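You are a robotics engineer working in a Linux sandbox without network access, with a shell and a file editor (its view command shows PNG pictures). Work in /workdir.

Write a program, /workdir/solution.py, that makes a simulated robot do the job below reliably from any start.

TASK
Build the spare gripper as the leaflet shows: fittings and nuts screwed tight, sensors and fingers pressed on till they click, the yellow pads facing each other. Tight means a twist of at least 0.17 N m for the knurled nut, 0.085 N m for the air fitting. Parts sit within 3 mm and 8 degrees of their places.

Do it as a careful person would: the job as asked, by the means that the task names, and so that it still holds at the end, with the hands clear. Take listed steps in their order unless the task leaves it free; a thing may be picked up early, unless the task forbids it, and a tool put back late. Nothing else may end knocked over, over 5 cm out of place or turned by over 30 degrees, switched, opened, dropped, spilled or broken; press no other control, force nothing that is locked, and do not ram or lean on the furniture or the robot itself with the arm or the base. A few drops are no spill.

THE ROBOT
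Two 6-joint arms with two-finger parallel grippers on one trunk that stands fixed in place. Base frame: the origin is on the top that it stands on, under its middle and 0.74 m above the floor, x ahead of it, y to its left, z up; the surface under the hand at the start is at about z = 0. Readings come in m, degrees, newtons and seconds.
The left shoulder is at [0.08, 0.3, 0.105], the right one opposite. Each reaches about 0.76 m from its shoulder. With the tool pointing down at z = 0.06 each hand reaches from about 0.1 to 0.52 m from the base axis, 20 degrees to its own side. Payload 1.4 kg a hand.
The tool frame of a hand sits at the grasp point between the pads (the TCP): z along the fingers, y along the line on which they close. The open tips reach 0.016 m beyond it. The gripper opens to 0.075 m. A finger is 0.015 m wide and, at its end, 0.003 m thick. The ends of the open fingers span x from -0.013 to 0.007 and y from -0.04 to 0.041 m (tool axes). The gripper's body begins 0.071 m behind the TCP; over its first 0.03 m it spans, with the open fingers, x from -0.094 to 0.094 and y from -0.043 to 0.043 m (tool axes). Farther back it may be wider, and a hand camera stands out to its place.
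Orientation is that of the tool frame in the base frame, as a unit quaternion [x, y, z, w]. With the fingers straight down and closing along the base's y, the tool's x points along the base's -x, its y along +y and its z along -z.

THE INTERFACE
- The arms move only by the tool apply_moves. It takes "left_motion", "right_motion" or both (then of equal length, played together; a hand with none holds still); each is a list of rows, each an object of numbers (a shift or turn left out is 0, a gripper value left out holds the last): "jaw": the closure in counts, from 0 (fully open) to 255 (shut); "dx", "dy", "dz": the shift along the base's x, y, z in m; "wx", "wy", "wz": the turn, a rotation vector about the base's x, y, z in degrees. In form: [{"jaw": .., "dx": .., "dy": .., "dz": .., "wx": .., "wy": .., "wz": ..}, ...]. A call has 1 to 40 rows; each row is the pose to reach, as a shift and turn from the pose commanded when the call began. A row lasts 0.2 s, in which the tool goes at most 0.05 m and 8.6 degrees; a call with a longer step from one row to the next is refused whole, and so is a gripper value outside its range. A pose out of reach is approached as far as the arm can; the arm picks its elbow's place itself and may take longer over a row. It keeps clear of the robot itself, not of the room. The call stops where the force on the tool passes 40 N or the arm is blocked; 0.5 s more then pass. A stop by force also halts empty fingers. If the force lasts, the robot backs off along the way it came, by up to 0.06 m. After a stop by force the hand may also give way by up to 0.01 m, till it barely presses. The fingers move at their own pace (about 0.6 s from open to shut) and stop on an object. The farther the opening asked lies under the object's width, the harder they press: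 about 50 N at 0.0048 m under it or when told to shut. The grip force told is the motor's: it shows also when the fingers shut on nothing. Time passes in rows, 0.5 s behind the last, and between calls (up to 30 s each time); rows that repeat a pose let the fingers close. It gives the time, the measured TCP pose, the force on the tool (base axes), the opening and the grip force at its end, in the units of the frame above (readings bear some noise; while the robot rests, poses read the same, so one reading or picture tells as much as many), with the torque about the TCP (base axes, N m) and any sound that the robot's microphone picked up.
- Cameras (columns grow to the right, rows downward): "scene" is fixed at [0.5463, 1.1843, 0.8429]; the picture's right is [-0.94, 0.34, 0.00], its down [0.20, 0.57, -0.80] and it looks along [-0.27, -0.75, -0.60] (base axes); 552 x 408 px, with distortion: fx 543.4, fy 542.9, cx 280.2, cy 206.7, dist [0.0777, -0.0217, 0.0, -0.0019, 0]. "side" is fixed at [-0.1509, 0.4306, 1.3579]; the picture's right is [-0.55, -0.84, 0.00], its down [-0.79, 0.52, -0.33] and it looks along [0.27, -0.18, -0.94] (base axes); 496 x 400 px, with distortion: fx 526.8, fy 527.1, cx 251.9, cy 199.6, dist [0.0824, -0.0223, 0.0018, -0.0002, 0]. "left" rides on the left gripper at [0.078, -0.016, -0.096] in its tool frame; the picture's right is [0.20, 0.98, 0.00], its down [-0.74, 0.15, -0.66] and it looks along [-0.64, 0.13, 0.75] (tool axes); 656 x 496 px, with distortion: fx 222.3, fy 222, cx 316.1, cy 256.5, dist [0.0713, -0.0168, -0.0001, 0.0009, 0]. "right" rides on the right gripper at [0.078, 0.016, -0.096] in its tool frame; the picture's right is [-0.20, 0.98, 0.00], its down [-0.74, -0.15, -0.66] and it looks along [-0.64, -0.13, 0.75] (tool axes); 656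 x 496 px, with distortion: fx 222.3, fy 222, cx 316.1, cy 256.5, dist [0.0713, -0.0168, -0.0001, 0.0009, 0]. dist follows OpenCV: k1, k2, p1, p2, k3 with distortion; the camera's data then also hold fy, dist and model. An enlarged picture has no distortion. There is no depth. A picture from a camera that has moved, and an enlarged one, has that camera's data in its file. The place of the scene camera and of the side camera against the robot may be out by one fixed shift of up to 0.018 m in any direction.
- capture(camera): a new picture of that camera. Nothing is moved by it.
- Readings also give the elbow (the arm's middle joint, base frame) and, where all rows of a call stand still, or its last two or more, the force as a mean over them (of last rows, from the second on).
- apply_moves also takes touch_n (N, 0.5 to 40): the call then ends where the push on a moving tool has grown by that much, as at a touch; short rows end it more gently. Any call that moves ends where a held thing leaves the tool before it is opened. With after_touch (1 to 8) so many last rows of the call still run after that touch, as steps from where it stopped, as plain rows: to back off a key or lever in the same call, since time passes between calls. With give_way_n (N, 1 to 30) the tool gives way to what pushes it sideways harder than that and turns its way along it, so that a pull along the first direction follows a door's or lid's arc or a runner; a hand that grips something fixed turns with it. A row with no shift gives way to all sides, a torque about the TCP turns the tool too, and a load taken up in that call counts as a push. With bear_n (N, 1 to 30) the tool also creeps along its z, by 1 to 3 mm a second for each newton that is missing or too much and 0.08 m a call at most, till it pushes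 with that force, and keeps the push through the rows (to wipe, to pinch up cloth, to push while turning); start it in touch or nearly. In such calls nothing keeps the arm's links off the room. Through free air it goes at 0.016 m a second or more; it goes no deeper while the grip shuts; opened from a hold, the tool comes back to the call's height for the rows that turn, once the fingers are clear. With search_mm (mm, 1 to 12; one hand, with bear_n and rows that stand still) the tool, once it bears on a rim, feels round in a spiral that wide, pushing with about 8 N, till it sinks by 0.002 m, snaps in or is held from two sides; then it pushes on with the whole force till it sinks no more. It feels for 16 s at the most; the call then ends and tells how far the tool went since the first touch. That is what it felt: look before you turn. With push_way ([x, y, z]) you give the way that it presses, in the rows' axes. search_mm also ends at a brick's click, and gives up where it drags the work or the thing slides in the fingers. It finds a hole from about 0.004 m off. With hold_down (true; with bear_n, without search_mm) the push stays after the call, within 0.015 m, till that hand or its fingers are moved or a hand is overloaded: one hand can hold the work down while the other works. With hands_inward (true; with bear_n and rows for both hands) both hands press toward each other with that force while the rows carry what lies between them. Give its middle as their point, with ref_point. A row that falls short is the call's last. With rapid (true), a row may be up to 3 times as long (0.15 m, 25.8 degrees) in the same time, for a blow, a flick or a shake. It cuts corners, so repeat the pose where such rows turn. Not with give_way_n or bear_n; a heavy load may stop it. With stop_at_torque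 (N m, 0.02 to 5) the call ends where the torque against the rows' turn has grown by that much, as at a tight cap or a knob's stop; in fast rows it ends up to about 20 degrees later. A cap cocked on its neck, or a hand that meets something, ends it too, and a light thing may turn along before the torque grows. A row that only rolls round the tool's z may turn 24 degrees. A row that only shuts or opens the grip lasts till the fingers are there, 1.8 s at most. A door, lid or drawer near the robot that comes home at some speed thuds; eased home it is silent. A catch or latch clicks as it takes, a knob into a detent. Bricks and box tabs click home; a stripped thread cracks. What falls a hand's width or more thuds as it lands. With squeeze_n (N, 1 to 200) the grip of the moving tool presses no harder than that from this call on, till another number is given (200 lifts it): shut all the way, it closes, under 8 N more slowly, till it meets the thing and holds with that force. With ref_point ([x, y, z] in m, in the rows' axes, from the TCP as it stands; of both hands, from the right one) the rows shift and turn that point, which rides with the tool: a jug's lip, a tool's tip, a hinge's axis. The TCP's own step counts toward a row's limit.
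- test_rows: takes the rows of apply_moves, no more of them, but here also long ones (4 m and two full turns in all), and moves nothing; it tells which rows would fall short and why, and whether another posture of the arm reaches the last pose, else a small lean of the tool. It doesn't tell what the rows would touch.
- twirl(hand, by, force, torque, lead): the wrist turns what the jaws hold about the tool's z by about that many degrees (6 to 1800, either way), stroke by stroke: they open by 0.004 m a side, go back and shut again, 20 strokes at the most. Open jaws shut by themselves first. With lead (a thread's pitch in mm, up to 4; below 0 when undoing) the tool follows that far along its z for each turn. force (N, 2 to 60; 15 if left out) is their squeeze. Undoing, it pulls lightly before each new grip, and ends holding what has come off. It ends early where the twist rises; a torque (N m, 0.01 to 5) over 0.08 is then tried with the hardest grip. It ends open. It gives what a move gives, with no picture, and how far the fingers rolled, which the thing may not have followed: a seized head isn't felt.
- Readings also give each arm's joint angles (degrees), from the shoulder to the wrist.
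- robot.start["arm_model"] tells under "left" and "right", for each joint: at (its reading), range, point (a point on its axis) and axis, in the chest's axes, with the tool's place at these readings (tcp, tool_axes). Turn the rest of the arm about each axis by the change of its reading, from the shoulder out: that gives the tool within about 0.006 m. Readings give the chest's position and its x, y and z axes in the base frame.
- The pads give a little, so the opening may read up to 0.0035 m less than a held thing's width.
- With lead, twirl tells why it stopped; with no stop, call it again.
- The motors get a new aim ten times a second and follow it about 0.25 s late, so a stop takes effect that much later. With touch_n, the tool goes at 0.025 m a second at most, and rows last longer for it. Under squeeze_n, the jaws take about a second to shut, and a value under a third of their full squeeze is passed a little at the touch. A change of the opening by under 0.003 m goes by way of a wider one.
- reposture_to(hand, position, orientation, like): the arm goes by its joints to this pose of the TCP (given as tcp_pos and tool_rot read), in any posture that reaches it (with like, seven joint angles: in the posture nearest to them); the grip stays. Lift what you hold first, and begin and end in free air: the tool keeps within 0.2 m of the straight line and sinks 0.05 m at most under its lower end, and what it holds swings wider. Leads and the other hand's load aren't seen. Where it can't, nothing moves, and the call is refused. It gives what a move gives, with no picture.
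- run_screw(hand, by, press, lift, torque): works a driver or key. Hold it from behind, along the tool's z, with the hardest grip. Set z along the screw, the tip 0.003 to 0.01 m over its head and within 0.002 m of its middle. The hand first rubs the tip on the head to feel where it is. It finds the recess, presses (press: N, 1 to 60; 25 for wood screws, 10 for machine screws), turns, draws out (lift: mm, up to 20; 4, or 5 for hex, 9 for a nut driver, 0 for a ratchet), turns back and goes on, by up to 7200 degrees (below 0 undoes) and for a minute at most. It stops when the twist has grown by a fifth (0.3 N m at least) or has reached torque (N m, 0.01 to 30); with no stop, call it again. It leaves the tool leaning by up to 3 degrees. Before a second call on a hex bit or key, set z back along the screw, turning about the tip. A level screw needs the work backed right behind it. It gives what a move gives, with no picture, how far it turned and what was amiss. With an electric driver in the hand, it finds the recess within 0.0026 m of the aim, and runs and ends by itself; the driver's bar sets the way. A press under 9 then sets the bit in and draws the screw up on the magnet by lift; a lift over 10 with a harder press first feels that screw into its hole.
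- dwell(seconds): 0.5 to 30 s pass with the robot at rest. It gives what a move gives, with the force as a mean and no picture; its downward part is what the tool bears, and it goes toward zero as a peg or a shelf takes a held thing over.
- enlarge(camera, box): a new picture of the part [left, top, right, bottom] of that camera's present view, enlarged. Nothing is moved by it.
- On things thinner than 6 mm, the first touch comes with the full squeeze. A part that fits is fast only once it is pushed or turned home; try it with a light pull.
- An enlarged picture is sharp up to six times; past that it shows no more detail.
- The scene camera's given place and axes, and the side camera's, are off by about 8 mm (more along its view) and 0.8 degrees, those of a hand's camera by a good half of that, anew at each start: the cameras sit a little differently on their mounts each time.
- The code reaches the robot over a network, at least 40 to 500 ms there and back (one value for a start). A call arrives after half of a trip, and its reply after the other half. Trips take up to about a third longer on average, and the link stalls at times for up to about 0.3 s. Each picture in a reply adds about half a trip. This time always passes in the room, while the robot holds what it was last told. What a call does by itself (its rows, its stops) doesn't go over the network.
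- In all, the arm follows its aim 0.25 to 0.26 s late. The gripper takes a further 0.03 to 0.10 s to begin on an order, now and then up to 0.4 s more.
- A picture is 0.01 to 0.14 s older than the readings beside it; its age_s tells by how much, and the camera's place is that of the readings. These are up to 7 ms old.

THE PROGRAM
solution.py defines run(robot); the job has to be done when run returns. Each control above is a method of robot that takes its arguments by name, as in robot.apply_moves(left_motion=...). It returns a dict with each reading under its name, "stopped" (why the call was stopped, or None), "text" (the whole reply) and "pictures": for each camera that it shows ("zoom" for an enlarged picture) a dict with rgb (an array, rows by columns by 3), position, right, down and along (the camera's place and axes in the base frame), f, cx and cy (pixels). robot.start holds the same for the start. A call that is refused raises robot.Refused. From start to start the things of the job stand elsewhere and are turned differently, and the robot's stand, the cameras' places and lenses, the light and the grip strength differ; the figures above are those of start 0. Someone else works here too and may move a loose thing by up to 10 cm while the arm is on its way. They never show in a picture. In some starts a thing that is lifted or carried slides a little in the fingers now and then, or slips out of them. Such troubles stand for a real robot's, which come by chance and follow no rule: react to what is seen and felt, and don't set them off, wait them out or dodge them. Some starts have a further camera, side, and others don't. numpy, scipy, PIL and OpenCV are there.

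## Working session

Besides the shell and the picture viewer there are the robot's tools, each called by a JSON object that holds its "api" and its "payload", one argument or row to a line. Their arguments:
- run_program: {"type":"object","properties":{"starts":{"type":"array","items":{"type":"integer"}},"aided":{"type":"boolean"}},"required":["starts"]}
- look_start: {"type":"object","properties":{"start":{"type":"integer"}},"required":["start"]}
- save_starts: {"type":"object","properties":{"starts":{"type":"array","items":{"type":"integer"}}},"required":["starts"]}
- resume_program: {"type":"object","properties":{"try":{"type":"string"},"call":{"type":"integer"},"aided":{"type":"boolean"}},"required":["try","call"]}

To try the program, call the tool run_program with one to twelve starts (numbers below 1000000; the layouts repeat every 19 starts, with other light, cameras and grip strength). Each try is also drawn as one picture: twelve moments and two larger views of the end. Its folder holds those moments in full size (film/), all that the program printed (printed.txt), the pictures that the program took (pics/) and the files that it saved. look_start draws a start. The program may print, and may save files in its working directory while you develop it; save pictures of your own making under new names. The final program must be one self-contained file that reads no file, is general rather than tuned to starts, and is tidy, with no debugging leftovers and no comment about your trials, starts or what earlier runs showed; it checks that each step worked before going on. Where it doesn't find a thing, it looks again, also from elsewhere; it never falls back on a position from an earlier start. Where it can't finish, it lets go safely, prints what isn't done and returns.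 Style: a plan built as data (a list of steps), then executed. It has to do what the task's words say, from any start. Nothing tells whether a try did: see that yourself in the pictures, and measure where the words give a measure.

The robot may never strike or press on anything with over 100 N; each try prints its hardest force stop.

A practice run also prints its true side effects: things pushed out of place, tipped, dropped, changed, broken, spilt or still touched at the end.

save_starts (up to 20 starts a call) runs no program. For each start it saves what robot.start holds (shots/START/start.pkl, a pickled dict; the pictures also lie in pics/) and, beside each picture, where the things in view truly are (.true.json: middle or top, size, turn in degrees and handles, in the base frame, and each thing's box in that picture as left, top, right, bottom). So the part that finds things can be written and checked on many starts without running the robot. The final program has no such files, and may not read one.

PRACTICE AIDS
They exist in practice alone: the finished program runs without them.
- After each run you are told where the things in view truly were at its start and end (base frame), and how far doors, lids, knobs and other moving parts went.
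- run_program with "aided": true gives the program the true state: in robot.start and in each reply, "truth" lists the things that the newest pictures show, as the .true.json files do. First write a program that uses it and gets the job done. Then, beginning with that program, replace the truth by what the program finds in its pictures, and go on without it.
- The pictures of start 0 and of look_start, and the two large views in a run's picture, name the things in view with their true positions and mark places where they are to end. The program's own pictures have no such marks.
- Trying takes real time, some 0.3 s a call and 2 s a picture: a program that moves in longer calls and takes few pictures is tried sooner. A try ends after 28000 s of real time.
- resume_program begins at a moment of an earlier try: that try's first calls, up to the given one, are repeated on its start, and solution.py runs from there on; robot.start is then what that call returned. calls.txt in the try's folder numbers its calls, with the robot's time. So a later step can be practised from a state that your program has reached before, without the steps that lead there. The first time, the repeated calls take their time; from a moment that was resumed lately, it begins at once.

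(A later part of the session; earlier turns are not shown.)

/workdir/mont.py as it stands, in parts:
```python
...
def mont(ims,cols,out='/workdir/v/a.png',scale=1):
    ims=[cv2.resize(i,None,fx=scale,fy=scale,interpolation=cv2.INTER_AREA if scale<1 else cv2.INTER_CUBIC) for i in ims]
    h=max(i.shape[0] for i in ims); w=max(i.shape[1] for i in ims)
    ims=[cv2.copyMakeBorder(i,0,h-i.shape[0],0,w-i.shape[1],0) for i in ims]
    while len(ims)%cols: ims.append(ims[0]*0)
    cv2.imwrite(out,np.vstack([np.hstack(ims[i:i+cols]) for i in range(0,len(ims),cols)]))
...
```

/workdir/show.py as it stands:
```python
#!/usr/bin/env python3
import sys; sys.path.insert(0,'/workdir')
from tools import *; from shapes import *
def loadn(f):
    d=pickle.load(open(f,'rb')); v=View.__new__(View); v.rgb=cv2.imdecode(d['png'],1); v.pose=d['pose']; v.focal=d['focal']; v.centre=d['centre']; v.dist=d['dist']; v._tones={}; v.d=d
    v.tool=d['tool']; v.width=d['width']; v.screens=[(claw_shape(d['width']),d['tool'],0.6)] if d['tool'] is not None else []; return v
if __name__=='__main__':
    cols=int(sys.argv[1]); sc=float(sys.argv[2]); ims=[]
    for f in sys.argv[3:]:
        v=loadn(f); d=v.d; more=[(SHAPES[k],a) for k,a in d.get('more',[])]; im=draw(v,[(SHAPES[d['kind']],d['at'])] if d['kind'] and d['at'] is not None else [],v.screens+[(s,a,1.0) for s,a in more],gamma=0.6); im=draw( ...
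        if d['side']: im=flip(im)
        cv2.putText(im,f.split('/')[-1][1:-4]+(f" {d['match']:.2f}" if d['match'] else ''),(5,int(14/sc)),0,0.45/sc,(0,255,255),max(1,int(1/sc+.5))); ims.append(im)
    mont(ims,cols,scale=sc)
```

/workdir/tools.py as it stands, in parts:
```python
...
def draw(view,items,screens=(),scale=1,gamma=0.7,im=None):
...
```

{"api": "run_program", "payload": {
  "starts": [0,1,2,3,4,5,6,7,8,9],
  "aided": true
}}

```text
start 0: the program ran to its end; ended at 54 s after 42 calls; force stops 0; side effects: none; picture: runs/019_start0/film.png
truly, at the start (base frame, m): gripper housing middle [0.363, 0.182, 0.03], turned -91.0 degrees; pinion middle [0.295, 0.058, 0.013], turned 160.0 degrees; gripper cover middle [0.439, 0.409, 0.016], turned -98.0 degrees; toothed jaw middle [0.187, 0.452, 0.018], turned -20.0 degrees; dowel pin middle [0.23, -0.189, 0.014], turned 55.0 degrees; toothed jaw middle [0.483, 0.263, 0.018], turned -89.0 degrees; dowel pin middle [0.2, -0.091, 0.014], turned 20.0 degrees; gripper finger middle [0.429, 0.571, 0.034], turned -34.0 degrees; knurled nut middle [0.298, -0.066, 0.009], turned 117.0 degrees; air fitting middle [0.251, 0.104, 0.018], turned -146.0 degrees; jaw sensor middle [0.501, 0.181, 0.024], turned 33.0 degrees; gripper finger middle [0.34, 0.368, 0.034], turned 63.0 degrees; knurled nut middle [0.226, 0.21, 0.009], turned 99.0 degrees; air fitting middle [0.526, -0.066, 0.018], turned 160.0 degrees; jaw sensor middle [0.386, 0.047, 0.024], turned 122.0 degrees; cover rest middle [0.439, 0.409, 0.006], turned -98.0 degrees
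truly, at the end (base frame, m): gripper housing middle [0.363, 0.182, 0.03], turned -91.0 degrees; pinion middle [0.295, 0.058, 0.013], turned 160.0 degrees; gripper cover middle [0.439, 0.409, 0.016], turned -98.0 degrees; toothed jaw middle [0.187, 0.452, 0.018], turned -20.0 degrees; dowel pin middle [0.23, -0.189, 0.014], turned 55.0 degrees; toothed jaw middle [0.483, 0.263, 0.018], turned -89.0 degrees; dowel pin middle [0.2, -0.091, 0.014], turned 20.0 degrees; gripper finger middle [0.429, 0.571, 0.034], turned -34.0 degrees; knurled nut middle [0.298, -0.066, 0.009], turned 117.0 degrees; air fitting middle [0.251, 0.104, 0.018], turned -146.0 degrees; jaw sensor middle [0.501, 0.181, 0.024], turned 33.0 degrees; gripper finger middle [0.34, 0.368, 0.034], turned 63.0 degrees; knurled nut middle [0.226, 0.21, 0.009], turned 99.0 degrees; air fitting middle [0.526, -0.066, 0.018], turned 160.0 degrees; jaw sensor middle [0.386, 0.047, 0.024], turned 122.0 degrees; cover rest middle [0.439, 0.409, 0.006], turned -98.0 degrees
wall 1797872735.6778207 1797872786.3341358

start 1: the program ran to its end; ended at 47 s after 42 calls; force stops 0; side effects: none; picture: runs/019_start1/film.png
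truly, at the start (base frame, m): gripper housing middle [0.39, 0.03, 0.03], turned -179.0 degrees; pinion middle [0.513, -0.206, 0.013], turned 94.0 degrees; gripper cover middle [0.483, 0.229, 0.016], turned -82.0 degrees; toothed jaw middle [0.436, 0.379, 0.018], turned -129.0 degrees; dowel pin middle [0.478, -0.073, 0.014], turned -164.0 degrees; toothed jaw middle [0.3, 0.21, 0.018], turned -108.0 degrees; dowel pin middle [0.315, -0.268, 0.014], turned -79.0 degrees; gripper finger middle [0.203, 0.01, 0.034], turned 5.0 degrees; knurled nut middle [0.324, -0.379, 0.009], turned -79.0 degrees; air fitting middle [0.277, -0.325, 0.018], turned -46.0 degrees; jaw sensor middle [0.401, -0.073, 0.024], turned 116.0 degrees; gripper finger middle [0.231, 0.224, 0.034], turned -139.0 degrees; knurled nut middle [0.261, -0.086, 0.009], turned 161.0 degrees; air fitting middle [0.243, -0.238, 0.018], turned 84.0 degrees; jaw sensor middle [0.382, -0.156, 0.024], turned -24.0 degrees; pin holder middle [0.403, -0.27, 0.013], turned -90.0 degrees
truly, at the end (base frame, m): gripper housing middle [0.39, 0.03, 0.03], turned -179.0 degrees; pinion middle [0.513, -0.206, 0.013], turned 94.0 degrees; gripper cover middle [0.483, 0.229, 0.016], turned -82.0 degrees; toothed jaw middle [0.436, 0.379, 0.018], turned -129.0 degrees; dowel pin middle [0.478, -0.073, 0.014], turned -164.0 degrees; toothed jaw middle [0.3, 0.21, 0.018], turned -108.0 degrees; dowel pin middle [0.315, -0.268, 0.014], turned -79.0 degrees; gripper finger middle [0.203, 0.01, 0.034], turned 5.0 degrees; knurled nut middle [0.324, -0.379, 0.009], turned -79.0 degrees; air fitting middle [0.277, -0.325, 0.018], turned -46.0 degrees; jaw sensor middle [0.401, -0.073, 0.024], turned 116.0 degrees;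 gripper finger middle [0.231, 0.224, 0.034], turned -139.0 degrees; knurled nut middle [0.261, -0.086, 0.009], turned 161.0 degrees; air fitting middle [0.243, -0.238, 0.018], turned 84.0 degrees; jaw sensor middle [0.382, -0.156, 0.024], turned -24.0 degrees; heat sink middle [0.283, 0.458, 0.027], turned -86.0 degrees
wall 1797872715.981405 1797872762.4574223

start 2: the program ran to its end; ended at 47 s after 42 calls; force stops 0; side effects: none; picture: runs/019_start2/film.png
truly, at the start (base frame, m): gripper housing middle [0.276, 0.004, 0.03], turned 73.0 degrees; pinion middle [0.405, -0.069, 0.013], turned 113.0 degrees; gripper cover middle [0.405, 0.227, 0.016], turned -85.0 degrees; toothed jaw middle [0.197, 0.245, 0.018], turned 4.0 degrees; dowel pin middle [0.174, -0.221, 0.014], turned -32.0 degrees; toothed jaw middle [0.457, 0.39, 0.018], turned 141.0 degrees; dowel pin middle [0.363, -0.371, 0.014], turned 20.0 degrees; gripper finger middle [0.239, 0.156, 0.034], turned 162.0 degrees; knurled nut middle [0.307, -0.135, 0.009], turned 35.0 degrees; air fitting middle [0.304, -0.191, 0.018], turned 103.0 degrees; jaw sensor middle [0.263, -0.267, 0.024], turned -92.0 degrees; gripper finger middle [0.304, 0.294, 0.034], turned -160.0 degrees; knurled nut middle [0.587, -0.25, 0.009], turned -50.0 degrees; air fitting middle [0.195, -0.32, 0.018], turned 110.0 degrees; jaw sensor middle [0.311, -0.308, 0.024], turned -47.0 degrees; pin holder middle [0.4, -0.304, 0.013], turned -110.0 degrees
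truly, at the end (base frame, m): gripper housing middle [0.276, 0.004, 0.03], turned 73.0 degrees; pinion middle [0.405, -0.069, 0.013], turned 113.0 degrees; gripper cover middle [0.405, 0.227, 0.016], turned -85.0 degrees; toothed jaw middle [0.197, 0.245, 0.018], turned 4.0 degrees; dowel pin middle [0.174, -0.221, 0.014], turned -32.0 degrees; toothed jaw middle [0.457, 0.39, 0.018], turned 141.0 degrees; dowel pin middle [0.363, -0.371, 0.014], turned 20.0 degrees; gripper finger middle [0.239, 0.156, 0.034], turned 162.0 degrees; knurled nut middle [0.307, -0.135, 0.009], turned 35.0 degrees; air fitting middle [0.304, -0.191, 0.018], turned 103.0 degrees; jaw sensor middle [0.263, -0.267, 0.024], turned -92.0 degrees; gripper finger middle [0.304, 0.294, 0.034], turned -160.0 degrees; knurled nut middle [0.587, -0.25, 0.009], turned -50.0 degrees; air fitting middle [0.195, -0.32, 0.018], turned 110.0 degrees; jaw sensor middle [0.311, -0.308, 0.024], turned -47.0 degrees; heat sink middle [0.283, 0.458, 0.027], turned -86.0 degrees
wall 1797872714.3377867 1797872759.7219582

start 3: the program ran to its end; ended at 52 s after 42 calls; force stops 0; side effects: none; picture: runs/019_start3/film.png
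truly, at the start (base frame, m): gripper housing middle [0.336, -0.096, 0.03], turned -95.0 degrees; pinion middle [0.397, 0.062, 0.013], turned 70.0 degrees; gripper cover middle [0.375, 0.179, 0.016], turned -109.0 degrees; toothed jaw middle [0.216, 0.017, 0.018], turned -67.0 degrees; dowel pin middle [0.475, -0.073, 0.014], turned -149.0 degrees; toothed jaw middle [0.462, 0.337, 0.018], turned 178.0 degrees; dowel pin middle [0.421, -0.395, 0.014], turned 22.0 degrees; gripper finger middle [0.091, 0.105, 0.034], turned -115.0 degrees; knurled nut middle [0.073, -0.125, 0.009], turned -49.0 degrees; air fitting middle [0.193, -0.081, 0.018], turned 42.0 degrees; jaw sensor middle [0.454, -0.157, 0.024], turned -93.0 degrees; gripper finger middle [0.211, 0.328, 0.034], turned 54.0 degrees; knurled nut middle [0.22, -0.181, 0.009], turned 113.0 degrees; air fitting middle [0.452, -0.198, 0.018], turned 162.0 degrees; jaw sensor middle [0.165, -0.158, 0.024], turned -130.0 degrees; pin holder middle [0.353, -0.27, 0.013], turned -90.0 degrees
truly, at the end (base frame, m): gripper housing middle [0.336, -0.096, 0.03], turned -95.0 degrees; pinion middle [0.397, 0.062, 0.013], turned 70.0 degrees; gripper cover middle [0.375, 0.179, 0.016], turned -109.0 degrees; toothed jaw middle [0.216, 0.017, 0.018], turned -67.0 degrees; dowel pin middle [0.475, -0.073, 0.014], turned -149.0 degrees; toothed jaw middle [0.462, 0.337, 0.018], turned 178.0 degrees; dowel pin middle [0.421, -0.395, 0.014], turned 22.0 degrees; gripper finger middle [0.091, 0.105, 0.034], turned -115.0 degrees; knurled nut middle [0.073, -0.125, 0.009], turned -49.0 degrees; air fitting middle [0.193, -0.081, 0.018], turned 42.0 degrees; jaw sensor middle [0.454, -0.157, 0.024], turned -93.0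 degrees; gripper finger middle [0.211, 0.328, 0.034], turned 54.0 degrees; knurled nut middle [0.22, -0.181, 0.009], turned 113.0 degrees; air fitting middle [0.452, -0.198, 0.018], turned 162.0 degrees; jaw sensor middle [0.165, -0.158, 0.024], turned -130.0 degrees; pin holder middle [0.353, -0.27, 0.013], turned -90.0 degrees
wall 1797872737.3487465 1797872788.1461086

start 4: the program ran to its end; ended at 45 s after 42 calls; force stops 0; side effects: none; picture: runs/019_start4/film.png
truly, at the start (base frame, m): gripper housing middle [0.294, -0.209, 0.03], turned 169.0 degrees; pinion middle [0.349, -0.095, 0.013], turned 176.0 degrees; gripper cover middle [0.33, 0.067, 0.016], turned -93.0 degrees; toothed jaw middle [0.19, -0.01, 0.018], turned -123.0 degrees; dowel pin middle [0.38, -0.325, 0.014], turned 123.0 degrees; toothed jaw middle [0.235, 0.182, 0.018], turned 32.0 degrees; dowel pin middle [0.251, -0.53, 0.014], turned 62.0 degrees; gripper finger middle [0.094, -0.064, 0.034], turned -51.0 degrees; knurled nut middle [0.387, -0.367, 0.009], turned -61.0 degrees; air fitting middle [0.169, -0.385, 0.018], turned 62.0 degrees; jaw sensor middle [0.105, -0.465, 0.024], turned -45.0 degrees; gripper finger middle [0.32, 0.194, 0.034], turned -127.0 degrees; knurled nut middle [0.151, -0.267, 0.009], turned -161.0 degrees; air fitting middle [0.144, -0.19, 0.018], turned -47.0 degrees; jaw sensor middle [0.217, -0.386, 0.024], turned -74.0 degrees; orange load plug middle [0.348, 0.309, 0.028], turned 0.0 degrees
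truly, at the end (base frame, m): gripper housing middle [0.294, -0.209, 0.03], turned 169.0 degrees; pinion middle [0.349, -0.095, 0.013], turned 176.0 degrees; gripper cover middle [0.33, 0.067, 0.016], turned -93.0 degrees; toothed jaw middle [0.19, -0.01, 0.018], turned -123.0 degrees; dowel pin middle [0.38, -0.325, 0.014], turned 123.0 degrees; toothed jaw middle [0.235, 0.182, 0.018], turned 32.0 degrees; dowel pin middle [0.251, -0.53, 0.014], turned 62.0 degrees; gripper finger middle [0.094, -0.064, 0.034], turned -51.0 degrees; knurled nut middle [0.387, -0.367, 0.009], turned -61.0 degrees; air fitting middle [0.169, -0.385, 0.018], turned 62.0 degrees; jaw sensor middle [0.105, -0.465, 0.024], turned -45.0 degrees; gripper finger middle [0.32, 0.194, 0.034], turned -127.0 degrees; knurled nut middle [0.151, -0.267, 0.009], turned -161.0 degrees; air fitting middle [0.144, -0.19, 0.018], turned -47.0 degrees; jaw sensor middle [0.217, -0.386, 0.024], turned -74.0 degrees; heat sink middle [0.263, 0.38, 0.027], turned -87.0 degrees
wall 1797872753.96055 1797872798.4356356

start 5: the program ran to its end; ended at 57 s after 42 calls; force stops 0; side effects: none; picture: runs/019_start5/film.png
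truly, at the start (base frame, m): gripper housing middle [0.381, 0.201, 0.03], turned 72.0 degrees; pinion middle [0.288, 0.37, 0.013], turned 158.0 degrees; gripper cover middle [0.457, 0.414, 0.016], turned -91.0 degrees; toothed jaw middle [0.212, 0.048, 0.018], turned 106.0 degrees; dowel pin middle [0.397, 0.018, 0.014], turned 152.0 degrees; toothed jaw middle [0.288, 0.445, 0.018], turned -133.0 degrees; dowel pin middle [0.489, -0.106, 0.014], turned 110.0 degrees; gripper finger middle [0.176, 0.326, 0.034], turned 69.0 degrees; knurled nut middle [0.342, -0.207, 0.009], turned 6.0 degrees; air fitting middle [0.26, -0.123, 0.018], turned -3.0 degrees; jaw sensor middle [0.453, 0.068, 0.024], turned 50.0 degrees; gripper finger middle [0.455, 0.551, 0.034], turned 121.0 degrees; knurled nut middle [0.336, 0.003, 0.009], turned 110.0 degrees; air fitting middle [0.3, -0.201, 0.018], turned -138.0 degrees; jaw sensor middle [0.323, -0.115, 0.024], turned -119.0 degrees; cover rest middle [0.457, 0.414, 0.006], turned -91.0 degrees
truly, at the end (base frame, m): gripper housing middle [0.381, 0.201, 0.03], turned 72.0 degrees; pinion middle [0.288, 0.37, 0.013], turned 158.0 degrees; gripper cover middle [0.457, 0.414, 0.016], turned -91.0 degrees; toothed jaw middle [0.212, 0.048, 0.018], turned 106.0 degrees; dowel pin middle [0.397, 0.018, 0.014], turned 152.0 degrees; toothed jaw middle [0.288, 0.445, 0.018], turned -133.0 degrees; gripper finger middle [0.176, 0.326, 0.034], turned 69.0 degrees; knurled nut middle [0.342, -0.207, 0.009], turned 6.0 degrees; air fitting middle [0.26, -0.123, 0.018], turned -3.0 degrees; jaw sensor middle [0.453, 0.068, 0.024], turned 50.0 degrees; gripper finger middle [0.455, 0.551, 0.034], turned 121.0 degrees; knurled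 nut middle [0.336, 0.003, 0.009], turned 110.0 degrees; air fitting middle [0.3, -0.201, 0.018], turned -138.0 degrees; jaw sensor middle [0.323, -0.115, 0.024], turned -119.0 degrees; cover rest middle [0.457, 0.414, 0.006], turned -91.0 degrees; pin holder middle [0.436, -0.109, 0.013], turned -107.0 degrees
wall 1797872715.4316046 1797872765.4668624

start 6: the program ran to its end; ended at 52 s after 42 calls; force stops 0; side effects: none; picture: runs/019_start6/film.png
truly, at the start (base frame, m): gripper housing middle [0.361, -0.192, 0.03], turned -102.0 degrees; pinion middle [0.163, -0.325, 0.013], turned -131.0 degrees; gripper cover middle [0.459, 0.065, 0.016], turned -98.0 degrees; toothed jaw middle [0.261, 0.024, 0.018], turned -87.0 degrees; dowel pin middle [0.448, -0.357, 0.014], turned 8.0 degrees; toothed jaw middle [0.248, 0.171, 0.018], turned -133.0 degrees; dowel pin middle [0.268, -0.331, 0.014], turned -38.0 degrees; gripper finger middle [0.059, -0.073, 0.034], turned 69.0 degrees; knurled nut middle [0.327, -0.381, 0.009], turned 153.0 degrees; air fitting middle [0.259, -0.408, 0.018], turned 170.0 degrees; jaw sensor middle [0.481, -0.411, 0.024], turned 3.0 degrees; gripper finger middle [0.172, -0.2, 0.034], turned -170.0 degrees; knurled nut middle [0.189, -0.455, 0.009], turned 101.0 degrees; air fitting middle [0.311, -0.522, 0.009], turned 111.0 degrees; jaw sensor middle [0.475, -0.231, 0.024], turned 174.0 degrees; yellow load plug middle [0.448, 0.297, 0.028], turned 0.0 degrees
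truly, at the end (base frame, m): gripper housing middle [0.361, -0.192, 0.03], turned -102.0 degrees; pinion middle [0.163, -0.325, 0.013], turned -131.0 degrees; gripper cover middle [0.459, 0.065, 0.016], turned -98.0 degrees; toothed jaw middle [0.261, 0.024, 0.018], turned -87.0 degrees; dowel pin middle [0.448, -0.357, 0.014], turned 8.0 degrees; toothed jaw middle [0.248, 0.171, 0.018], turned -133.0 degrees; dowel pin middle [0.268, -0.331, 0.014], turned -38.0 degrees; gripper finger middle [0.059, -0.073, 0.034], turned 69.0 degrees; knurled nut middle [0.327, -0.381, 0.009], turned 153.0 degrees; air fitting middle [0.259, -0.408, 0.018], turned 170.0 degrees; jaw sensor middle [0.481, -0.411, 0.024], turned 3.0 degrees; gripper finger middle [0.172, -0.2, 0.034], turned -170.0 degrees; knurled nut middle [0.189, -0.455, 0.009], turned 101.0 degrees; air fitting middle [0.311, -0.522, 0.009], turned 111.0 degrees; jaw sensor middle [0.475, -0.231, 0.024], turned 174.0 degrees; heat sink middle [0.283, 0.33, 0.027], turned -93.0 degrees
wall 1797872755.4841156 1797872801.4731395

start 7: the program ran to its end; ended at 50 s after 42 calls; force stops 0; side effects: none; picture: runs/019_start7/film.png
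truly, at the start (base frame, m): gripper housing middle [0.303, 0.172, 0.03], turned 9.0 degrees; pinion middle [0.178, 0.269, 0.013], turned 168.0 degrees; gripper cover middle [0.374, 0.373, 0.016], turned -57.0 degrees; toothed jaw middle [0.335, 0.521, 0.018], turned 149.0 degrees; dowel pin middle [0.426, -0.043, 0.014], turned -70.0 degrees; toothed jaw middle [0.025, 0.444, 0.018], turned 54.0 degrees; dowel pin middle [0.194, 0.012, 0.014], turned -30.0 degrees; gripper finger middle [0.145, 0.414, 0.034], turned 139.0 degrees; knurled nut middle [0.157, 0.087, 0.009], turned 111.0 degrees; air fitting middle [0.475, -0.077, 0.018], turned 28.0 degrees; jaw sensor middle [0.368, -0.114, 0.024], turned 122.0 degrees; gripper finger middle [0.424, 0.555, 0.034], turned -133.0 degrees; knurled nut middle [0.259, 0.011, 0.009], turned -125.0 degrees; air fitting middle [0.14, -0.008, 0.018], turned 55.0 degrees; jaw sensor middle [0.207, -0.064, 0.024], turned 173.0 degrees; cover rest middle [0.374, 0.373, 0.006], turned -57.0 degrees
truly, at the end (base frame, m): gripper housing middle [0.303, 0.172, 0.03], turned 9.0 degrees; pinion middle [0.178, 0.269, 0.013], turned 168.0 degrees; gripper cover middle [0.374, 0.373, 0.016], turned -57.0 degrees; toothed jaw middle [0.335, 0.521, 0.018], turned 149.0 degrees; dowel pin middle [0.426, -0.043, 0.014], turned -70.0 degrees; toothed jaw middle [0.025, 0.444, 0.018], turned 54.0 degrees; dowel pin middle [0.194, 0.012, 0.014], turned -30.0 degrees; gripper finger middle [0.145, 0.414, 0.034], turned 139.0 degrees; knurled nut middle [0.157, 0.087, 0.009], turned 111.0 degrees; air fitting middle [0.475, -0.077, 0.018], turned 28.0 degrees; jaw sensor middle [0.368, -0.114, 0.024], turned 122.0 degrees; gripper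 finger middle [0.424, 0.555, 0.034], turned -133.0 degrees; knurled nut middle [0.259, 0.011, 0.009], turned -125.0 degrees; air fitting middle [0.14, -0.008, 0.018], turned 55.0 degrees; jaw sensor middle [0.207, -0.064, 0.024], turned 173.0 degrees; cover rest middle [0.374, 0.373, 0.006], turned -57.0 degrees
wall 1797872732.5049956 1797872781.9049673

start 8: the program ran to its end; ended at 69 s after 42 calls; force stops 0; side effects: none; picture: runs/019_start8/film.png
truly, at the start (base frame, m): gripper housing middle [0.177, -0.008, 0.03], turned 19.0 degrees; pinion middle [0.018, 0.08, 0.013], turned 46.0 degrees; gripper cover middle [0.37, 0.163, 0.016], turned -88.0 degrees; toothed jaw middle [0.339, -0.072, 0.018], turned -26.0 degrees; dowel pin middle [0.36, -0.38, 0.014], turned 11.0 degrees; toothed jaw middle [0.225, 0.324, 0.018], turned 79.0 degrees; dowel pin middle [0.34, -0.449, 0.014], turned 164.0 degrees; gripper finger middle [0.386, 0.312, 0.034], turned 69.0 degrees; knurled nut middle [0.214, -0.384, 0.009], turned 1.0 degrees; air fitting middle [0.369, -0.184, 0.018], turned -14.0 degrees; jaw sensor middle [0.393, -0.243, 0.024], turned 12.0 degrees; gripper finger middle [0.207, 0.23, 0.034], turned 97.0 degrees; knurled nut middle [0.235, -0.455, 0.009], turned -41.0 degrees; air fitting middle [0.071, -0.127, 0.018], turned -128.0 degrees; jaw sensor middle [0.323, -0.139, 0.024], turned -165.0 degrees; pin holder middle [0.303, -0.32, 0.013], turned -90.0 degrees
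truly, at the end (base frame, m): gripper housing middle [0.177, -0.008, 0.03], turned 19.0 degrees; pinion middle [0.018, 0.08, 0.013], turned 46.0 degrees; gripper cover middle [0.37, 0.163, 0.016], turned -88.0 degrees; toothed jaw middle [0.339, -0.072, 0.018], turned -26.0 degrees; dowel pin middle [0.36, -0.38, 0.014], turned 11.0 degrees; toothed jaw middle [0.225, 0.324, 0.018], turned 79.0 degrees; dowel pin middle [0.34, -0.449, 0.014], turned 164.0 degrees; gripper finger middle [0.386, 0.312, 0.034], turned 69.0 degrees; knurled nut middle [0.214, -0.384, 0.009], turned 1.0 degrees; air fitting middle [0.369, -0.184, 0.018], turned -14.0 degrees; jaw sensor middle [0.393, -0.243, 0.024], turned 12.0 degrees; gripper finger middle [0.207, 0.23, 0.034], turned 97.0 degrees; knurled nut middle [0.235, -0.455, 0.009], turned -41.0 degrees; air fitting middle [0.071, -0.127, 0.018], turned -128.0 degrees; jaw sensor middle [0.323, -0.139, 0.024], turned -165.0 degrees; pin holder middle [0.303, -0.32, 0.013], turned -90.0 degrees
wall 1797872733.5518975 1797872789.1619375

start 9: the program ran to its end; ended at 48 s after 42 calls; force stops 0; side effects: none; picture: runs/019_start9/film.png
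truly, at the start (base frame, m): gripper housing middle [0.364, 0.103, 0.03], turned -93.0 degrees; pinion middle [0.369, -0.274, 0.013], turned 58.0 degrees; gripper cover middle [0.401, 0.362, 0.016], turned -95.0 degrees; toothed jaw middle [0.346, 0.511, 0.018], turned 176.0 degrees; dowel pin middle [0.497, -0.122, 0.014], turned -109.0 degrees; toothed jaw middle [0.412, -0.015, 0.018], turned -176.0 degrees; dowel pin middle [0.507, -0.268, 0.014], turned 34.0 degrees; gripper finger middle [0.227, 0.083, 0.034], turned 18.0 degrees; knurled nut middle [0.499, -0.184, 0.009], turned -147.0 degrees; air fitting middle [0.287, -0.194, 0.018], turned -111.0 degrees; jaw sensor middle [0.121, -0.167, 0.024], turned 65.0 degrees; gripper finger middle [0.247, 0.234, 0.034], turned 152.0 degrees; knurled nut middle [0.274, -0.044, 0.009], turned -62.0 degrees; air fitting middle [0.37, -0.323, 0.018], turned 24.0 degrees; jaw sensor middle [0.204, -0.126, 0.024], turned -143.0 degrees; cover rest middle [0.401, 0.362, 0.006], turned -95.0 degrees
truly, at the end (base frame, m): gripper housing middle [0.364, 0.103, 0.03], turned -93.0 degrees; pinion middle [0.369, -0.274, 0.013], turned 58.0 degrees; gripper cover middle [0.401, 0.362, 0.016], turned -95.0 degrees; toothed jaw middle [0.346, 0.511, 0.018], turned 176.0 degrees; dowel pin middle [0.497, -0.122, 0.014], turned -109.0 degrees; toothed jaw middle [0.412, -0.015, 0.018], turned -176.0 degrees; dowel pin middle [0.507, -0.268, 0.014], turned 34.0 degrees; gripper finger middle [0.227, 0.083, 0.034], turned 18.0 degrees; knurled nut middle [0.499, -0.184, 0.009], turned -147.0 degrees; air fitting middle [0.287, -0.194, 0.018], turned -111.0 degrees; jaw sensor middle [0.121, -0.167, 0.024], turned 65.0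 degrees; gripper finger middle [0.247, 0.234, 0.034], turned 152.0 degrees; knurled nut middle [0.274, -0.044, 0.009], turned -62.0 degrees; air fitting middle [0.37, -0.323, 0.018], turned 24.0 degrees; jaw sensor middle [0.204, -0.126, 0.024], turned -143.0 degrees; cover rest middle [0.401, 0.362, 0.006], turned -95.0 degrees
wall 1797872712.8777344 1797872760.4155226
```

{"api": "run_program", "payload": {
  "starts": [10,11,12,13,14,15,16,17,18],
  "aided": true
}}

```text
start 10: the program ran to its end; ended at 53 s after 42 calls; force stops 0; side effects: none; picture: runs/020_start10/film.png
truly, at the start (base frame, m): gripper housing middle [0.25, 0.297, 0.03], turned -21.0 degrees; pinion middle [0.232, -0.171, 0.013], turned -14.0 degrees; gripper cover middle [0.428, 0.441, 0.016], turned -82.0 degrees; toothed jaw middle [0.325, 0.569, 0.018], turned -22.0 degrees; dowel pin middle [0.334, -0.089, 0.014], turned 171.0 degrees; toothed jaw middle [0.124, 0.45, 0.018], turned -20.0 degrees; dowel pin middle [0.344, -0.155, 0.014], turned 137.0 degrees; gripper finger middle [0.111, 0.565, 0.034], turned -169.0 degrees; knurled nut middle [0.206, -0.037, 0.009], turned -169.0 degrees; air fitting middle [0.182, 0.041, 0.018], turned 19.0 degrees; jaw sensor middle [0.477, -0.066, 0.024], turned 144.0 degrees; gripper finger middle [0.509, 0.436, 0.034], turned -19.0 degrees; knurled nut middle [0.306, 0.033, 0.009], turned -175.0 degrees; air fitting middle [0.259, -0.015, 0.018], turned -173.0 degrees; jaw sensor middle [0.205, -0.213, 0.024], turned 174.0 degrees; cover rest middle [0.428, 0.441, 0.006], turned -82.0 degrees
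truly, at the end (base frame, m): gripper housing middle [0.25, 0.297, 0.03], turned -21.0 degrees; pinion middle [0.232, -0.171, 0.013], turned -14.0 degrees; gripper cover middle [0.428, 0.441, 0.016], turned -82.0 degrees; toothed jaw middle [0.325, 0.569, 0.018], turned -22.0 degrees; dowel pin middle [0.334, -0.089, 0.014], turned 171.0 degrees; toothed jaw middle [0.124, 0.45, 0.018], turned -20.0 degrees; dowel pin middle [0.344, -0.155, 0.014], turned 137.0 degrees; gripper finger middle [0.111, 0.565, 0.034], turned -169.0 degrees; knurled nut middle [0.206, -0.037, 0.009], turned -169.0 degrees; air fitting middle [0.182, 0.041, 0.018], turned 19.0 degrees; jaw sensor middle [0.477, -0.066, 0.024], turned 144.0 degrees; gripper finger middle [0.509, 0.436, 0.034], turned -19.0 degrees; knurled nut middle [0.306, 0.033, 0.009], turned -175.0 degrees; air fitting middle [0.259, -0.015, 0.018], turned -173.0 degrees; jaw sensor middle [0.205, -0.213, 0.024], turned 174.0 degrees; cover rest middle [0.428, 0.441, 0.006], turned -82.0 degrees
wall 1797872829.540099 1797872880.2874708

start 11: the program ran to its end; ended at 57 s after 42 calls; force stops 0; side effects: none; picture: runs/020_start11/film.png
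truly, at the start (base frame, m): gripper housing middle [0.314, 0.106, 0.03], turned -81.0 degrees; pinion middle [0.494, 0.174, 0.013], turned -143.0 degrees; gripper cover middle [0.452, 0.291, 0.016], turned -84.0 degrees; toothed jaw middle [0.315, 0.308, 0.018], turned 94.0 degrees; dowel pin middle [0.497, -0.028, 0.014], turned 45.0 degrees; toothed jaw middle [0.444, 0.437, 0.018], turned 78.0 degrees; dowel pin middle [0.207, 0.037, 0.014], turned 12.0 degrees; gripper finger middle [0.2, 0.481, 0.034], turned -65.0 degrees; knurled nut middle [0.259, -0.02, 0.009], turned 114.0 degrees; air fitting middle [0.46, 0.08, 0.018], turned -64.0 degrees; jaw sensor middle [0.363, -0.045, 0.024], turned 138.0 degrees; gripper finger middle [0.148, 0.358, 0.034], turned 158.0 degrees; knurled nut middle [0.445, -0.302, 0.009], turned -168.0 degrees; air fitting middle [0.17, -0.08, 0.018], turned -86.0 degrees; jaw sensor middle [0.119, -0.185, 0.024], turned -43.0 degrees; cover rest middle [0.452, 0.291, 0.006], turned -84.0 degrees
truly, at the end (base frame, m): gripper housing middle [0.314, 0.106, 0.03], turned -81.0 degrees; pinion middle [0.494, 0.174, 0.013], turned -143.0 degrees; gripper cover middle [0.452, 0.291, 0.016], turned -84.0 degrees; toothed jaw middle [0.315, 0.308, 0.018], turned 94.0 degrees; dowel pin middle [0.497, -0.028, 0.014], turned 45.0 degrees; toothed jaw middle [0.444, 0.437, 0.018], turned 78.0 degrees; dowel pin middle [0.207, 0.037, 0.014], turned 12.0 degrees; gripper finger middle [0.2, 0.481, 0.034], turned -65.0 degrees; knurled nut middle [0.259, -0.02, 0.009], turned 114.0 degrees; air fitting middle [0.46, 0.08, 0.018], turned -64.0 degrees; jaw sensor middle [0.363, -0.045, 0.024], turned 138.0 degrees; gripper finger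 middle [0.148, 0.358, 0.034], turned 158.0 degrees; knurled nut middle [0.445, -0.302, 0.009], turned -168.0 degrees; air fitting middle [0.17, -0.08, 0.018], turned -86.0 degrees; jaw sensor middle [0.119, -0.185, 0.024], turned -43.0 degrees; pin holder middle [0.403, -0.17, 0.013], turned -90.0 degrees
wall 1797872851.7173314 1797872896.9352243

start 12: the program ran to its end; ended at 45 s after 42 calls; force stops 0; side effects: none; picture: runs/020_start12/film.png
truly, at the start (base frame, m): gripper housing middle [0.352, 0.186, 0.03], turned -79.0 degrees; pinion middle [0.339, 0.024, 0.013], turned -92.0 degrees; gripper cover middle [0.426, 0.453, 0.016], turned -95.0 degrees; toothed jaw middle [0.32, 0.533, 0.018], turned 176.0 degrees; dowel pin middle [0.409, -0.18, 0.014], turned -163.0 degrees; toothed jaw middle [0.289, 0.374, 0.018], turned 116.0 degrees; dowel pin middle [0.278, -0.193, 0.014], turned -32.0 degrees; gripper finger middle [0.183, 0.353, 0.034], turned -1.0 degrees; knurled nut middle [0.196, -0.101, 0.009], turned -173.0 degrees; air fitting middle [0.208, 0.004, 0.018], turned -145.0 degrees; jaw sensor middle [0.484, 0.123, 0.024], turned 72.0 degrees; gripper finger middle [0.462, 0.309, 0.034], turned -2.0 degrees; knurled nut middle [0.145, 0.005, 0.009], turned -121.0 degrees; air fitting middle [0.463, -0.097, 0.018], turned -36.0 degrees; jaw sensor middle [0.262, -0.079, 0.024], turned 21.0 degrees; cover rest middle [0.426, 0.453, 0.006], turned -95.0 degrees
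truly, at the end (base frame, m): gripper housing middle [0.352, 0.186, 0.03], turned -79.0 degrees; pinion middle [0.339, 0.024, 0.013], turned -92.0 degrees; gripper cover middle [0.426, 0.453, 0.016], turned -95.0 degrees; toothed jaw middle [0.32, 0.533, 0.018], turned 176.0 degrees; dowel pin middle [0.409, -0.18, 0.014], turned -163.0 degrees; toothed jaw middle [0.289, 0.374, 0.018], turned 116.0 degrees; dowel pin middle [0.278, -0.193, 0.014], turned -32.0 degrees; gripper finger middle [0.183, 0.353, 0.034], turned -1.0 degrees; knurled nut middle [0.196, -0.101, 0.009], turned -173.0 degrees; air fitting middle [0.208, 0.004, 0.018], turned -145.0 degrees; jaw sensor middle [0.484, 0.123, 0.024], turned 72.0 degrees; gripper finger middle [0.462, 0.309, 0.034], turned -2.0 degrees; knurled nut middle [0.145, 0.005, 0.009], turned -121.0 degrees; air fitting middle [0.463, -0.097, 0.018], turned -36.0 degrees; jaw sensor middle [0.262, -0.079, 0.024], turned 21.0 degrees; cover rest middle [0.426, 0.453, 0.006], turned -95.0 degrees
wall 1797872831.9528701 1797872878.6025383

start 13: the program ran to its end; ended at 52 s after 42 calls; force stops 0; side effects: none; picture: runs/020_start13/film.png
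truly, at the start (base frame, m): gripper housing middle [0.264, 0.083, 0.03], turned -39.0 degrees; pinion middle [0.443, 0.097, 0.013], turned -124.0 degrees; gripper cover middle [0.433, 0.34, 0.016], turned -61.0 degrees; toothed jaw middle [0.315, 0.447, 0.018], turned -59.0 degrees; dowel pin middle [0.207, -0.255, 0.014], turned -11.0 degrees; toothed jaw middle [0.303, 0.342, 0.018], turned -135.0 degrees; dowel pin middle [0.255, -0.236, 0.014], turned -41.0 degrees; gripper finger middle [0.539, 0.423, 0.034], turned -178.0 degrees; knurled nut middle [0.253, -0.34, 0.009], turned 8.0 degrees; air fitting middle [0.513, 0.119, 0.018], turned 16.0 degrees; jaw sensor middle [0.506, 0.024, 0.024], turned -82.0 degrees; gripper finger middle [0.453, 0.21, 0.034], turned -143.0 degrees; knurled nut middle [0.471, -0.322, 0.009], turned -6.0 degrees; air fitting middle [0.27, -0.109, 0.018], turned 152.0 degrees; jaw sensor middle [0.435, -0.077, 0.024], turned 64.0 degrees; cover rest middle [0.433, 0.34, 0.006], turned -61.0 degrees
truly, at the end (base frame, m): gripper housing middle [0.264, 0.083, 0.03], turned -39.0 degrees; pinion middle [0.443, 0.097, 0.013], turned -124.0 degrees; gripper cover middle [0.433, 0.34, 0.016], turned -61.0 degrees; toothed jaw middle [0.315, 0.447, 0.018], turned -59.0 degrees; dowel pin middle [0.207, -0.255, 0.014], turned -11.0 degrees; toothed jaw middle [0.303, 0.342, 0.018], turned -135.0 degrees; dowel pin middle [0.255, -0.236, 0.014], turned -41.0 degrees; gripper finger middle [0.539, 0.423, 0.034], turned -178.0 degrees; knurled nut middle [0.253, -0.34, 0.009], turned 8.0 degrees; air fitting middle [0.513, 0.119, 0.018], turned 16.0 degrees; jaw sensor middle [0.506, 0.024, 0.024], turned -82.0 degrees; gripper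 finger middle [0.453, 0.21, 0.034], turned -143.0 degrees; knurled nut middle [0.471, -0.322, 0.009], turned -6.0 degrees; air fitting middle [0.27, -0.109, 0.018], turned 152.0 degrees; jaw sensor middle [0.435, -0.077, 0.024], turned 64.0 degrees; cover rest middle [0.433, 0.34, 0.006], turned -61.0 degrees
wall 1797872854.525713 1797872899.350303

start 14: the program ran to its end; ended at 50 s after 42 calls; force stops 0; side effects: none; picture: runs/020_start14/film.png
truly, at the start (base frame, m): gripper housing middle [0.287, 0.223, 0.03], turned -96.0 degrees; pinion middle [0.408, -0.032, 0.013], turned 31.0 degrees; gripper cover middle [0.269, 0.44, 0.016], turned -68.0 degrees; toothed jaw middle [0.36, 0.069, 0.018], turned 11.0 degrees; dowel pin middle [0.086, 0.038, 0.014], turned -41.0 degrees; toothed jaw middle [0.144, 0.136, 0.018], turned -98.0 degrees; dowel pin middle [0.417, 0.211, 0.014], turned -122.0 degrees; gripper finger middle [-0.003, 0.42, 0.034], turned 105.0 degrees; knurled nut middle [0.246, 0.065, 0.009], turned 128.0 degrees; air fitting middle [0.128, -0.01, 0.018], turned 13.0 degrees; jaw sensor middle [0.365, -0.218, 0.024], turned -9.0 degrees; gripper finger middle [0.134, 0.542, 0.034], turned 94.0 degrees; knurled nut middle [0.058, 0.159, 0.009], turned -67.0 degrees; air fitting middle [0.201, 0.069, 0.018], turned 8.0 degrees; jaw sensor middle [0.12, 0.037, 0.024], turned -155.0 degrees; cover rest middle [0.269, 0.44, 0.006], turned -68.0 degrees
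truly, at the end (base frame, m): gripper housing middle [0.287, 0.223, 0.03], turned -96.0 degrees; pinion middle [0.408, -0.032, 0.013], turned 31.0 degrees; gripper cover middle [0.269, 0.44, 0.016], turned -68.0 degrees; toothed jaw middle [0.36, 0.069, 0.018], turned 11.0 degrees; dowel pin middle [0.086, 0.038, 0.014], turned -41.0 degrees; toothed jaw middle [0.144, 0.136, 0.018], turned -98.0 degrees; dowel pin middle [0.417, 0.211, 0.014], turned -122.0 degrees; gripper finger middle [-0.003, 0.42, 0.034], turned 105.0 degrees; knurled nut middle [0.246, 0.065, 0.009], turned 128.0 degrees; air fitting middle [0.128, -0.01, 0.018], turned 13.0 degrees; jaw sensor middle [0.365, -0.218, 0.024], turned -9.0 degrees; gripper finger middle [0.134, 0.542, 0.034], turned 94.0 degrees; knurled nut middle [0.058, 0.159, 0.009], turned -67.0 degrees; air fitting middle [0.201, 0.069, 0.018], turned 8.0 degrees; jaw sensor middle [0.12, 0.037, 0.024], turned -155.0 degrees; cover rest middle [0.269, 0.44, 0.006], turned -68.0 degrees
wall 1797872855.980625 1797872898.4846163

start 15: the program ran to its end; ended at 58 s after 42 calls; force stops 0; side effects: none; picture: runs/020_start15/film.png
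truly, at the start (base frame, m): gripper housing middle [0.358, 0.004, 0.03], turned 64.0 degrees; pinion middle [0.508, -0.122, 0.013], turned 48.0 degrees; gripper cover middle [0.414, 0.239, 0.016], turned -116.0 degrees; toothed jaw middle [0.282, 0.34, 0.018], turned 121.0 degrees; dowel pin middle [0.227, -0.242, 0.014], turned 10.0 degrees; toothed jaw middle [0.299, -0.143, 0.018], turned 11.0 degrees; dowel pin middle [0.491, -0.068, 0.014], turned 74.0 degrees; gripper finger middle [0.195, 0.279, 0.034], turned 126.0 degrees; knurled nut middle [0.535, -0.3, 0.009], turned 175.0 degrees; air fitting middle [0.209, -0.092, 0.018], turned 160.0 degrees; jaw sensor middle [0.187, -0.17, 0.024], turned -138.0 degrees; gripper finger middle [0.224, 0.152, 0.034], turned -137.0 degrees; knurled nut middle [0.285, -0.397, 0.009], turned 32.0 degrees; air fitting middle [0.362, -0.367, 0.018], turned 134.0 degrees; jaw sensor middle [0.506, -0.199, 0.024], turned -59.0 degrees; pin holder middle [0.403, -0.27, 0.013], turned -90.0 degrees
truly, at the end (base frame, m): gripper housing middle [0.358, 0.004, 0.03], turned 64.0 degrees; pinion middle [0.508, -0.122, 0.013], turned 48.0 degrees; gripper cover middle [0.414, 0.239, 0.016], turned -116.0 degrees; toothed jaw middle [0.282, 0.34, 0.018], turned 121.0 degrees; dowel pin middle [0.227, -0.242, 0.014], turned 10.0 degrees; toothed jaw middle [0.299, -0.143, 0.018], turned 11.0 degrees; dowel pin middle [0.491, -0.068, 0.014], turned 74.0 degrees; gripper finger middle [0.195, 0.279, 0.034], turned 126.0 degrees; knurled nut middle [0.535, -0.3, 0.009], turned 175.0 degrees; air fitting middle [0.209, -0.092, 0.018], turned 160.0 degrees; jaw sensor middle [0.187, -0.17, 0.024], turned -138.0 degrees; gripper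 finger middle [0.224, 0.152, 0.034], turned -137.0 degrees; knurled nut middle [0.285, -0.397, 0.009], turned 32.0 degrees; air fitting middle [0.362, -0.367, 0.018], turned 134.0 degrees; jaw sensor middle [0.506, -0.199, 0.024], turned -59.0 degrees; heat sink middle [0.283, 0.458, 0.027], turned -86.0 degrees
wall 1797872834.0203364 1797872884.193878

start 16: the program ran to its end; ended at 46 s after 42 calls; force stops 0; side effects: none; picture: runs/020_start16/film.png
truly, at the start (base frame, m): gripper housing middle [0.332, 0.068, 0.03], turned -91.0 degrees; pinion middle [0.548, -0.272, 0.013], turned 22.0 degrees; gripper cover middle [0.371, 0.346, 0.016], turned -80.0 degrees; toothed jaw middle [0.227, 0.364, 0.018], turned -24.0 degrees; dowel pin middle [0.439, 0.173, 0.014], turned 156.0 degrees; toothed jaw middle [0.458, 0.329, 0.018], turned 74.0 degrees; dowel pin middle [0.475, -0.033, 0.014], turned 62.0 degrees; gripper finger middle [0.156, 0.427, 0.034], turned 24.0 degrees; knurled nut middle [0.215, 0.066, 0.009], turned -110.0 degrees; air fitting middle [0.179, -0.168, 0.018], turned -14.0 degrees; jaw sensor middle [0.156, 0.086, 0.024], turned 164.0 degrees; gripper finger middle [0.175, 0.182, 0.034], turned 170.0 degrees; knurled nut middle [0.305, -0.195, 0.009], turned -124.0 degrees; air fitting middle [0.388, -0.053, 0.018], turned -93.0 degrees; jaw sensor middle [0.363, -0.288, 0.024], turned -109.0 degrees; cover rest middle [0.371, 0.346, 0.006], turned -80.0 degrees
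truly, at the end (base frame, m): gripper housing middle [0.332, 0.068, 0.03], turned -91.0 degrees; pinion middle [0.548, -0.272, 0.013], turned 22.0 degrees; gripper cover middle [0.371, 0.346, 0.016], turned -80.0 degrees; toothed jaw middle [0.227, 0.364, 0.018], turned -24.0 degrees; dowel pin middle [0.439, 0.173, 0.014], turned 156.0 degrees; toothed jaw middle [0.458, 0.329, 0.018], turned 74.0 degrees; dowel pin middle [0.475, -0.033, 0.014], turned 62.0 degrees; gripper finger middle [0.156, 0.427, 0.034], turned 24.0 degrees; knurled nut middle [0.215, 0.066, 0.009], turned -110.0 degrees; air fitting middle [0.179, -0.168, 0.018], turned -14.0 degrees; jaw sensor middle [0.156, 0.086, 0.024], turned 164.0 degrees; gripper finger middle [0.175, 0.182, 0.034], turned 170.0 degrees; knurled nut middle [0.305, -0.195, 0.009], turned -124.0 degrees; air fitting middle [0.388, -0.053, 0.018], turned -93.0 degrees; jaw sensor middle [0.363, -0.288, 0.024], turned -109.0 degrees; cover rest middle [0.371, 0.346, 0.006], turned -80.0 degrees
wall 1797872833.813597 1797872878.855231

start 17: the program ran to its end; ended at 47 s after 42 calls; force stops 0; side effects: none; picture: runs/020_start17/film.png
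truly, at the start (base frame, m): gripper housing middle [0.243, 0.215, 0.03], turned 93.0 degrees; pinion middle [0.302, -0.009, 0.013], turned 154.0 degrees; gripper cover middle [0.368, 0.345, 0.016], turned -90.0 degrees; toothed jaw middle [0.223, 0.102, 0.018], turned -3.0 degrees; dowel pin middle [0.176, 0.04, 0.014], turned -103.0 degrees; toothed jaw middle [0.197, 0.379, 0.018], turned 180.0 degrees; dowel pin middle [0.341, -0.005, 0.014], turned 61.0 degrees; gripper finger middle [0.203, 0.509, 0.034], turned 67.0 degrees; knurled nut middle [0.498, -0.13, 0.009], turned -159.0 degrees; air fitting middle [0.448, -0.151, 0.018], turned -155.0 degrees; jaw sensor middle [0.22, -0.072, 0.024], turned 4.0 degrees; gripper finger middle [0.151, 0.411, 0.01], turned -6.0 degrees; knurled nut middle [0.349, 0.072, 0.009], turned -101.0 degrees; air fitting middle [0.409, 0.076, 0.018], turned 95.0 degrees; jaw sensor middle [0.183, -0.201, 0.024], turned 145.0 degrees; cover rest middle [0.368, 0.345, 0.006], turned -90.0 degrees
truly, at the end (base frame, m): gripper housing middle [0.243, 0.215, 0.03], turned 93.0 degrees; pinion middle [0.302, -0.009, 0.013], turned 154.0 degrees; gripper cover middle [0.368, 0.345, 0.016], turned -90.0 degrees; toothed jaw middle [0.223, 0.102, 0.018], turned -3.0 degrees; dowel pin middle [0.176, 0.04, 0.014], turned -103.0 degrees; toothed jaw middle [0.197, 0.379, 0.018], turned 180.0 degrees; dowel pin middle [0.341, -0.005, 0.014], turned 61.0 degrees; gripper finger middle [0.203, 0.509, 0.034], turned 67.0 degrees; knurled nut middle [0.498, -0.13, 0.009], turned -159.0 degrees; air fitting middle [0.448, -0.151, 0.018], turned -155.0 degrees; jaw sensor middle [0.22, -0.072, 0.024], turned 4.0 degrees; gripper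 finger middle [0.151, 0.411, 0.01], turned -6.0 degrees; knurled nut middle [0.349, 0.072, 0.009], turned -101.0 degrees; air fitting middle [0.409, 0.076, 0.018], turned 95.0 degrees; jaw sensor middle [0.183, -0.201, 0.024], turned 145.0 degrees; cover rest middle [0.368, 0.345, 0.006], turned -90.0 degrees
wall 1797872857.3463945 1797872898.5400958

start 18: the program ran to its end; ended at 46 s after 42 calls; force stops 0; side effects: none; picture: runs/020_start18/film.png
truly, at the start (base frame, m): gripper housing middle [0.367, 0.09, 0.03], turned -179.0 degrees; pinion middle [0.484, -0.121, 0.013], turned 1.0 degrees; gripper cover middle [0.467, 0.35, 0.016], turned -80.0 degrees; toothed jaw middle [0.365, 0.328, 0.018], turned 76.0 degrees; dowel pin middle [0.345, -0.201, 0.014], turned 32.0 degrees; toothed jaw middle [0.265, 0.346, 0.018], turned 170.0 degrees; dowel pin middle [0.519, -0.074, 0.014], turned -158.0 degrees; gripper finger middle [0.208, 0.203, 0.034], turned -88.0 degrees; knurled nut middle [0.352, -0.316, 0.009], turned 180.0 degrees; air fitting middle [0.319, -0.246, 0.018], turned 85.0 degrees; jaw sensor middle [0.306, -0.105, 0.024], turned -134.0 degrees; gripper finger middle [0.203, 0.453, 0.034], turned -83.0 degrees; knurled nut middle [0.367, -0.042, 0.009], turned -92.0 degrees; air fitting middle [0.32, -0.16, 0.018], turned 27.0 degrees; jaw sensor middle [0.142, 0.042, 0.024], turned -46.0 degrees; cover rest middle [0.467, 0.35, 0.006], turned -80.0 degrees
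truly, at the end (base frame, m): gripper housing middle [0.367, 0.09, 0.03], turned -179.0 degrees; pinion middle [0.484, -0.121, 0.013], turned 1.0 degrees; gripper cover middle [0.467, 0.35, 0.016], turned -80.0 degrees; toothed jaw middle [0.365, 0.328, 0.018], turned 76.0 degrees; dowel pin middle [0.345, -0.201, 0.014], turned 32.0 degrees; toothed jaw middle [0.265, 0.346, 0.018], turned 170.0 degrees; dowel pin middle [0.519, -0.074, 0.014], turned -158.0 degrees; gripper finger middle [0.208, 0.203, 0.034], turned -88.0 degrees; knurled nut middle [0.352, -0.316, 0.009], turned 180.0 degrees; air fitting middle [0.319, -0.246, 0.018], turned 85.0 degrees; jaw sensor middle [0.306, -0.105, 0.024], turned -134.0 degrees; gripper finger middle [0.203, 0.453, 0.034], turned -83.0 degrees; knurled nut middle [0.367, -0.042, 0.009], turned -92.0 degrees; air fitting middle [0.32, -0.16, 0.018], turned 27.0 degrees; jaw sensor middle [0.142, 0.042, 0.024], turned -46.0 degrees; pin holder middle [0.403, -0.17, 0.013], turned -90.0 degrees
wall 1797872872.9140284 1797872912.9224646
```

```bash
cd /workdir; python3 - <<'E'
import glob
from show import *
ims=[]
for f in sorted(glob.glob('runs/019_start0/n*geo*'))+sorted(glob.glob('runs/019_start8/n*geo*'))[:2]:
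    v=loadn(f); ims.append(draw(v,[]))
mont(ims,3,scale=0.8)
E
```

```text
(no output)
```

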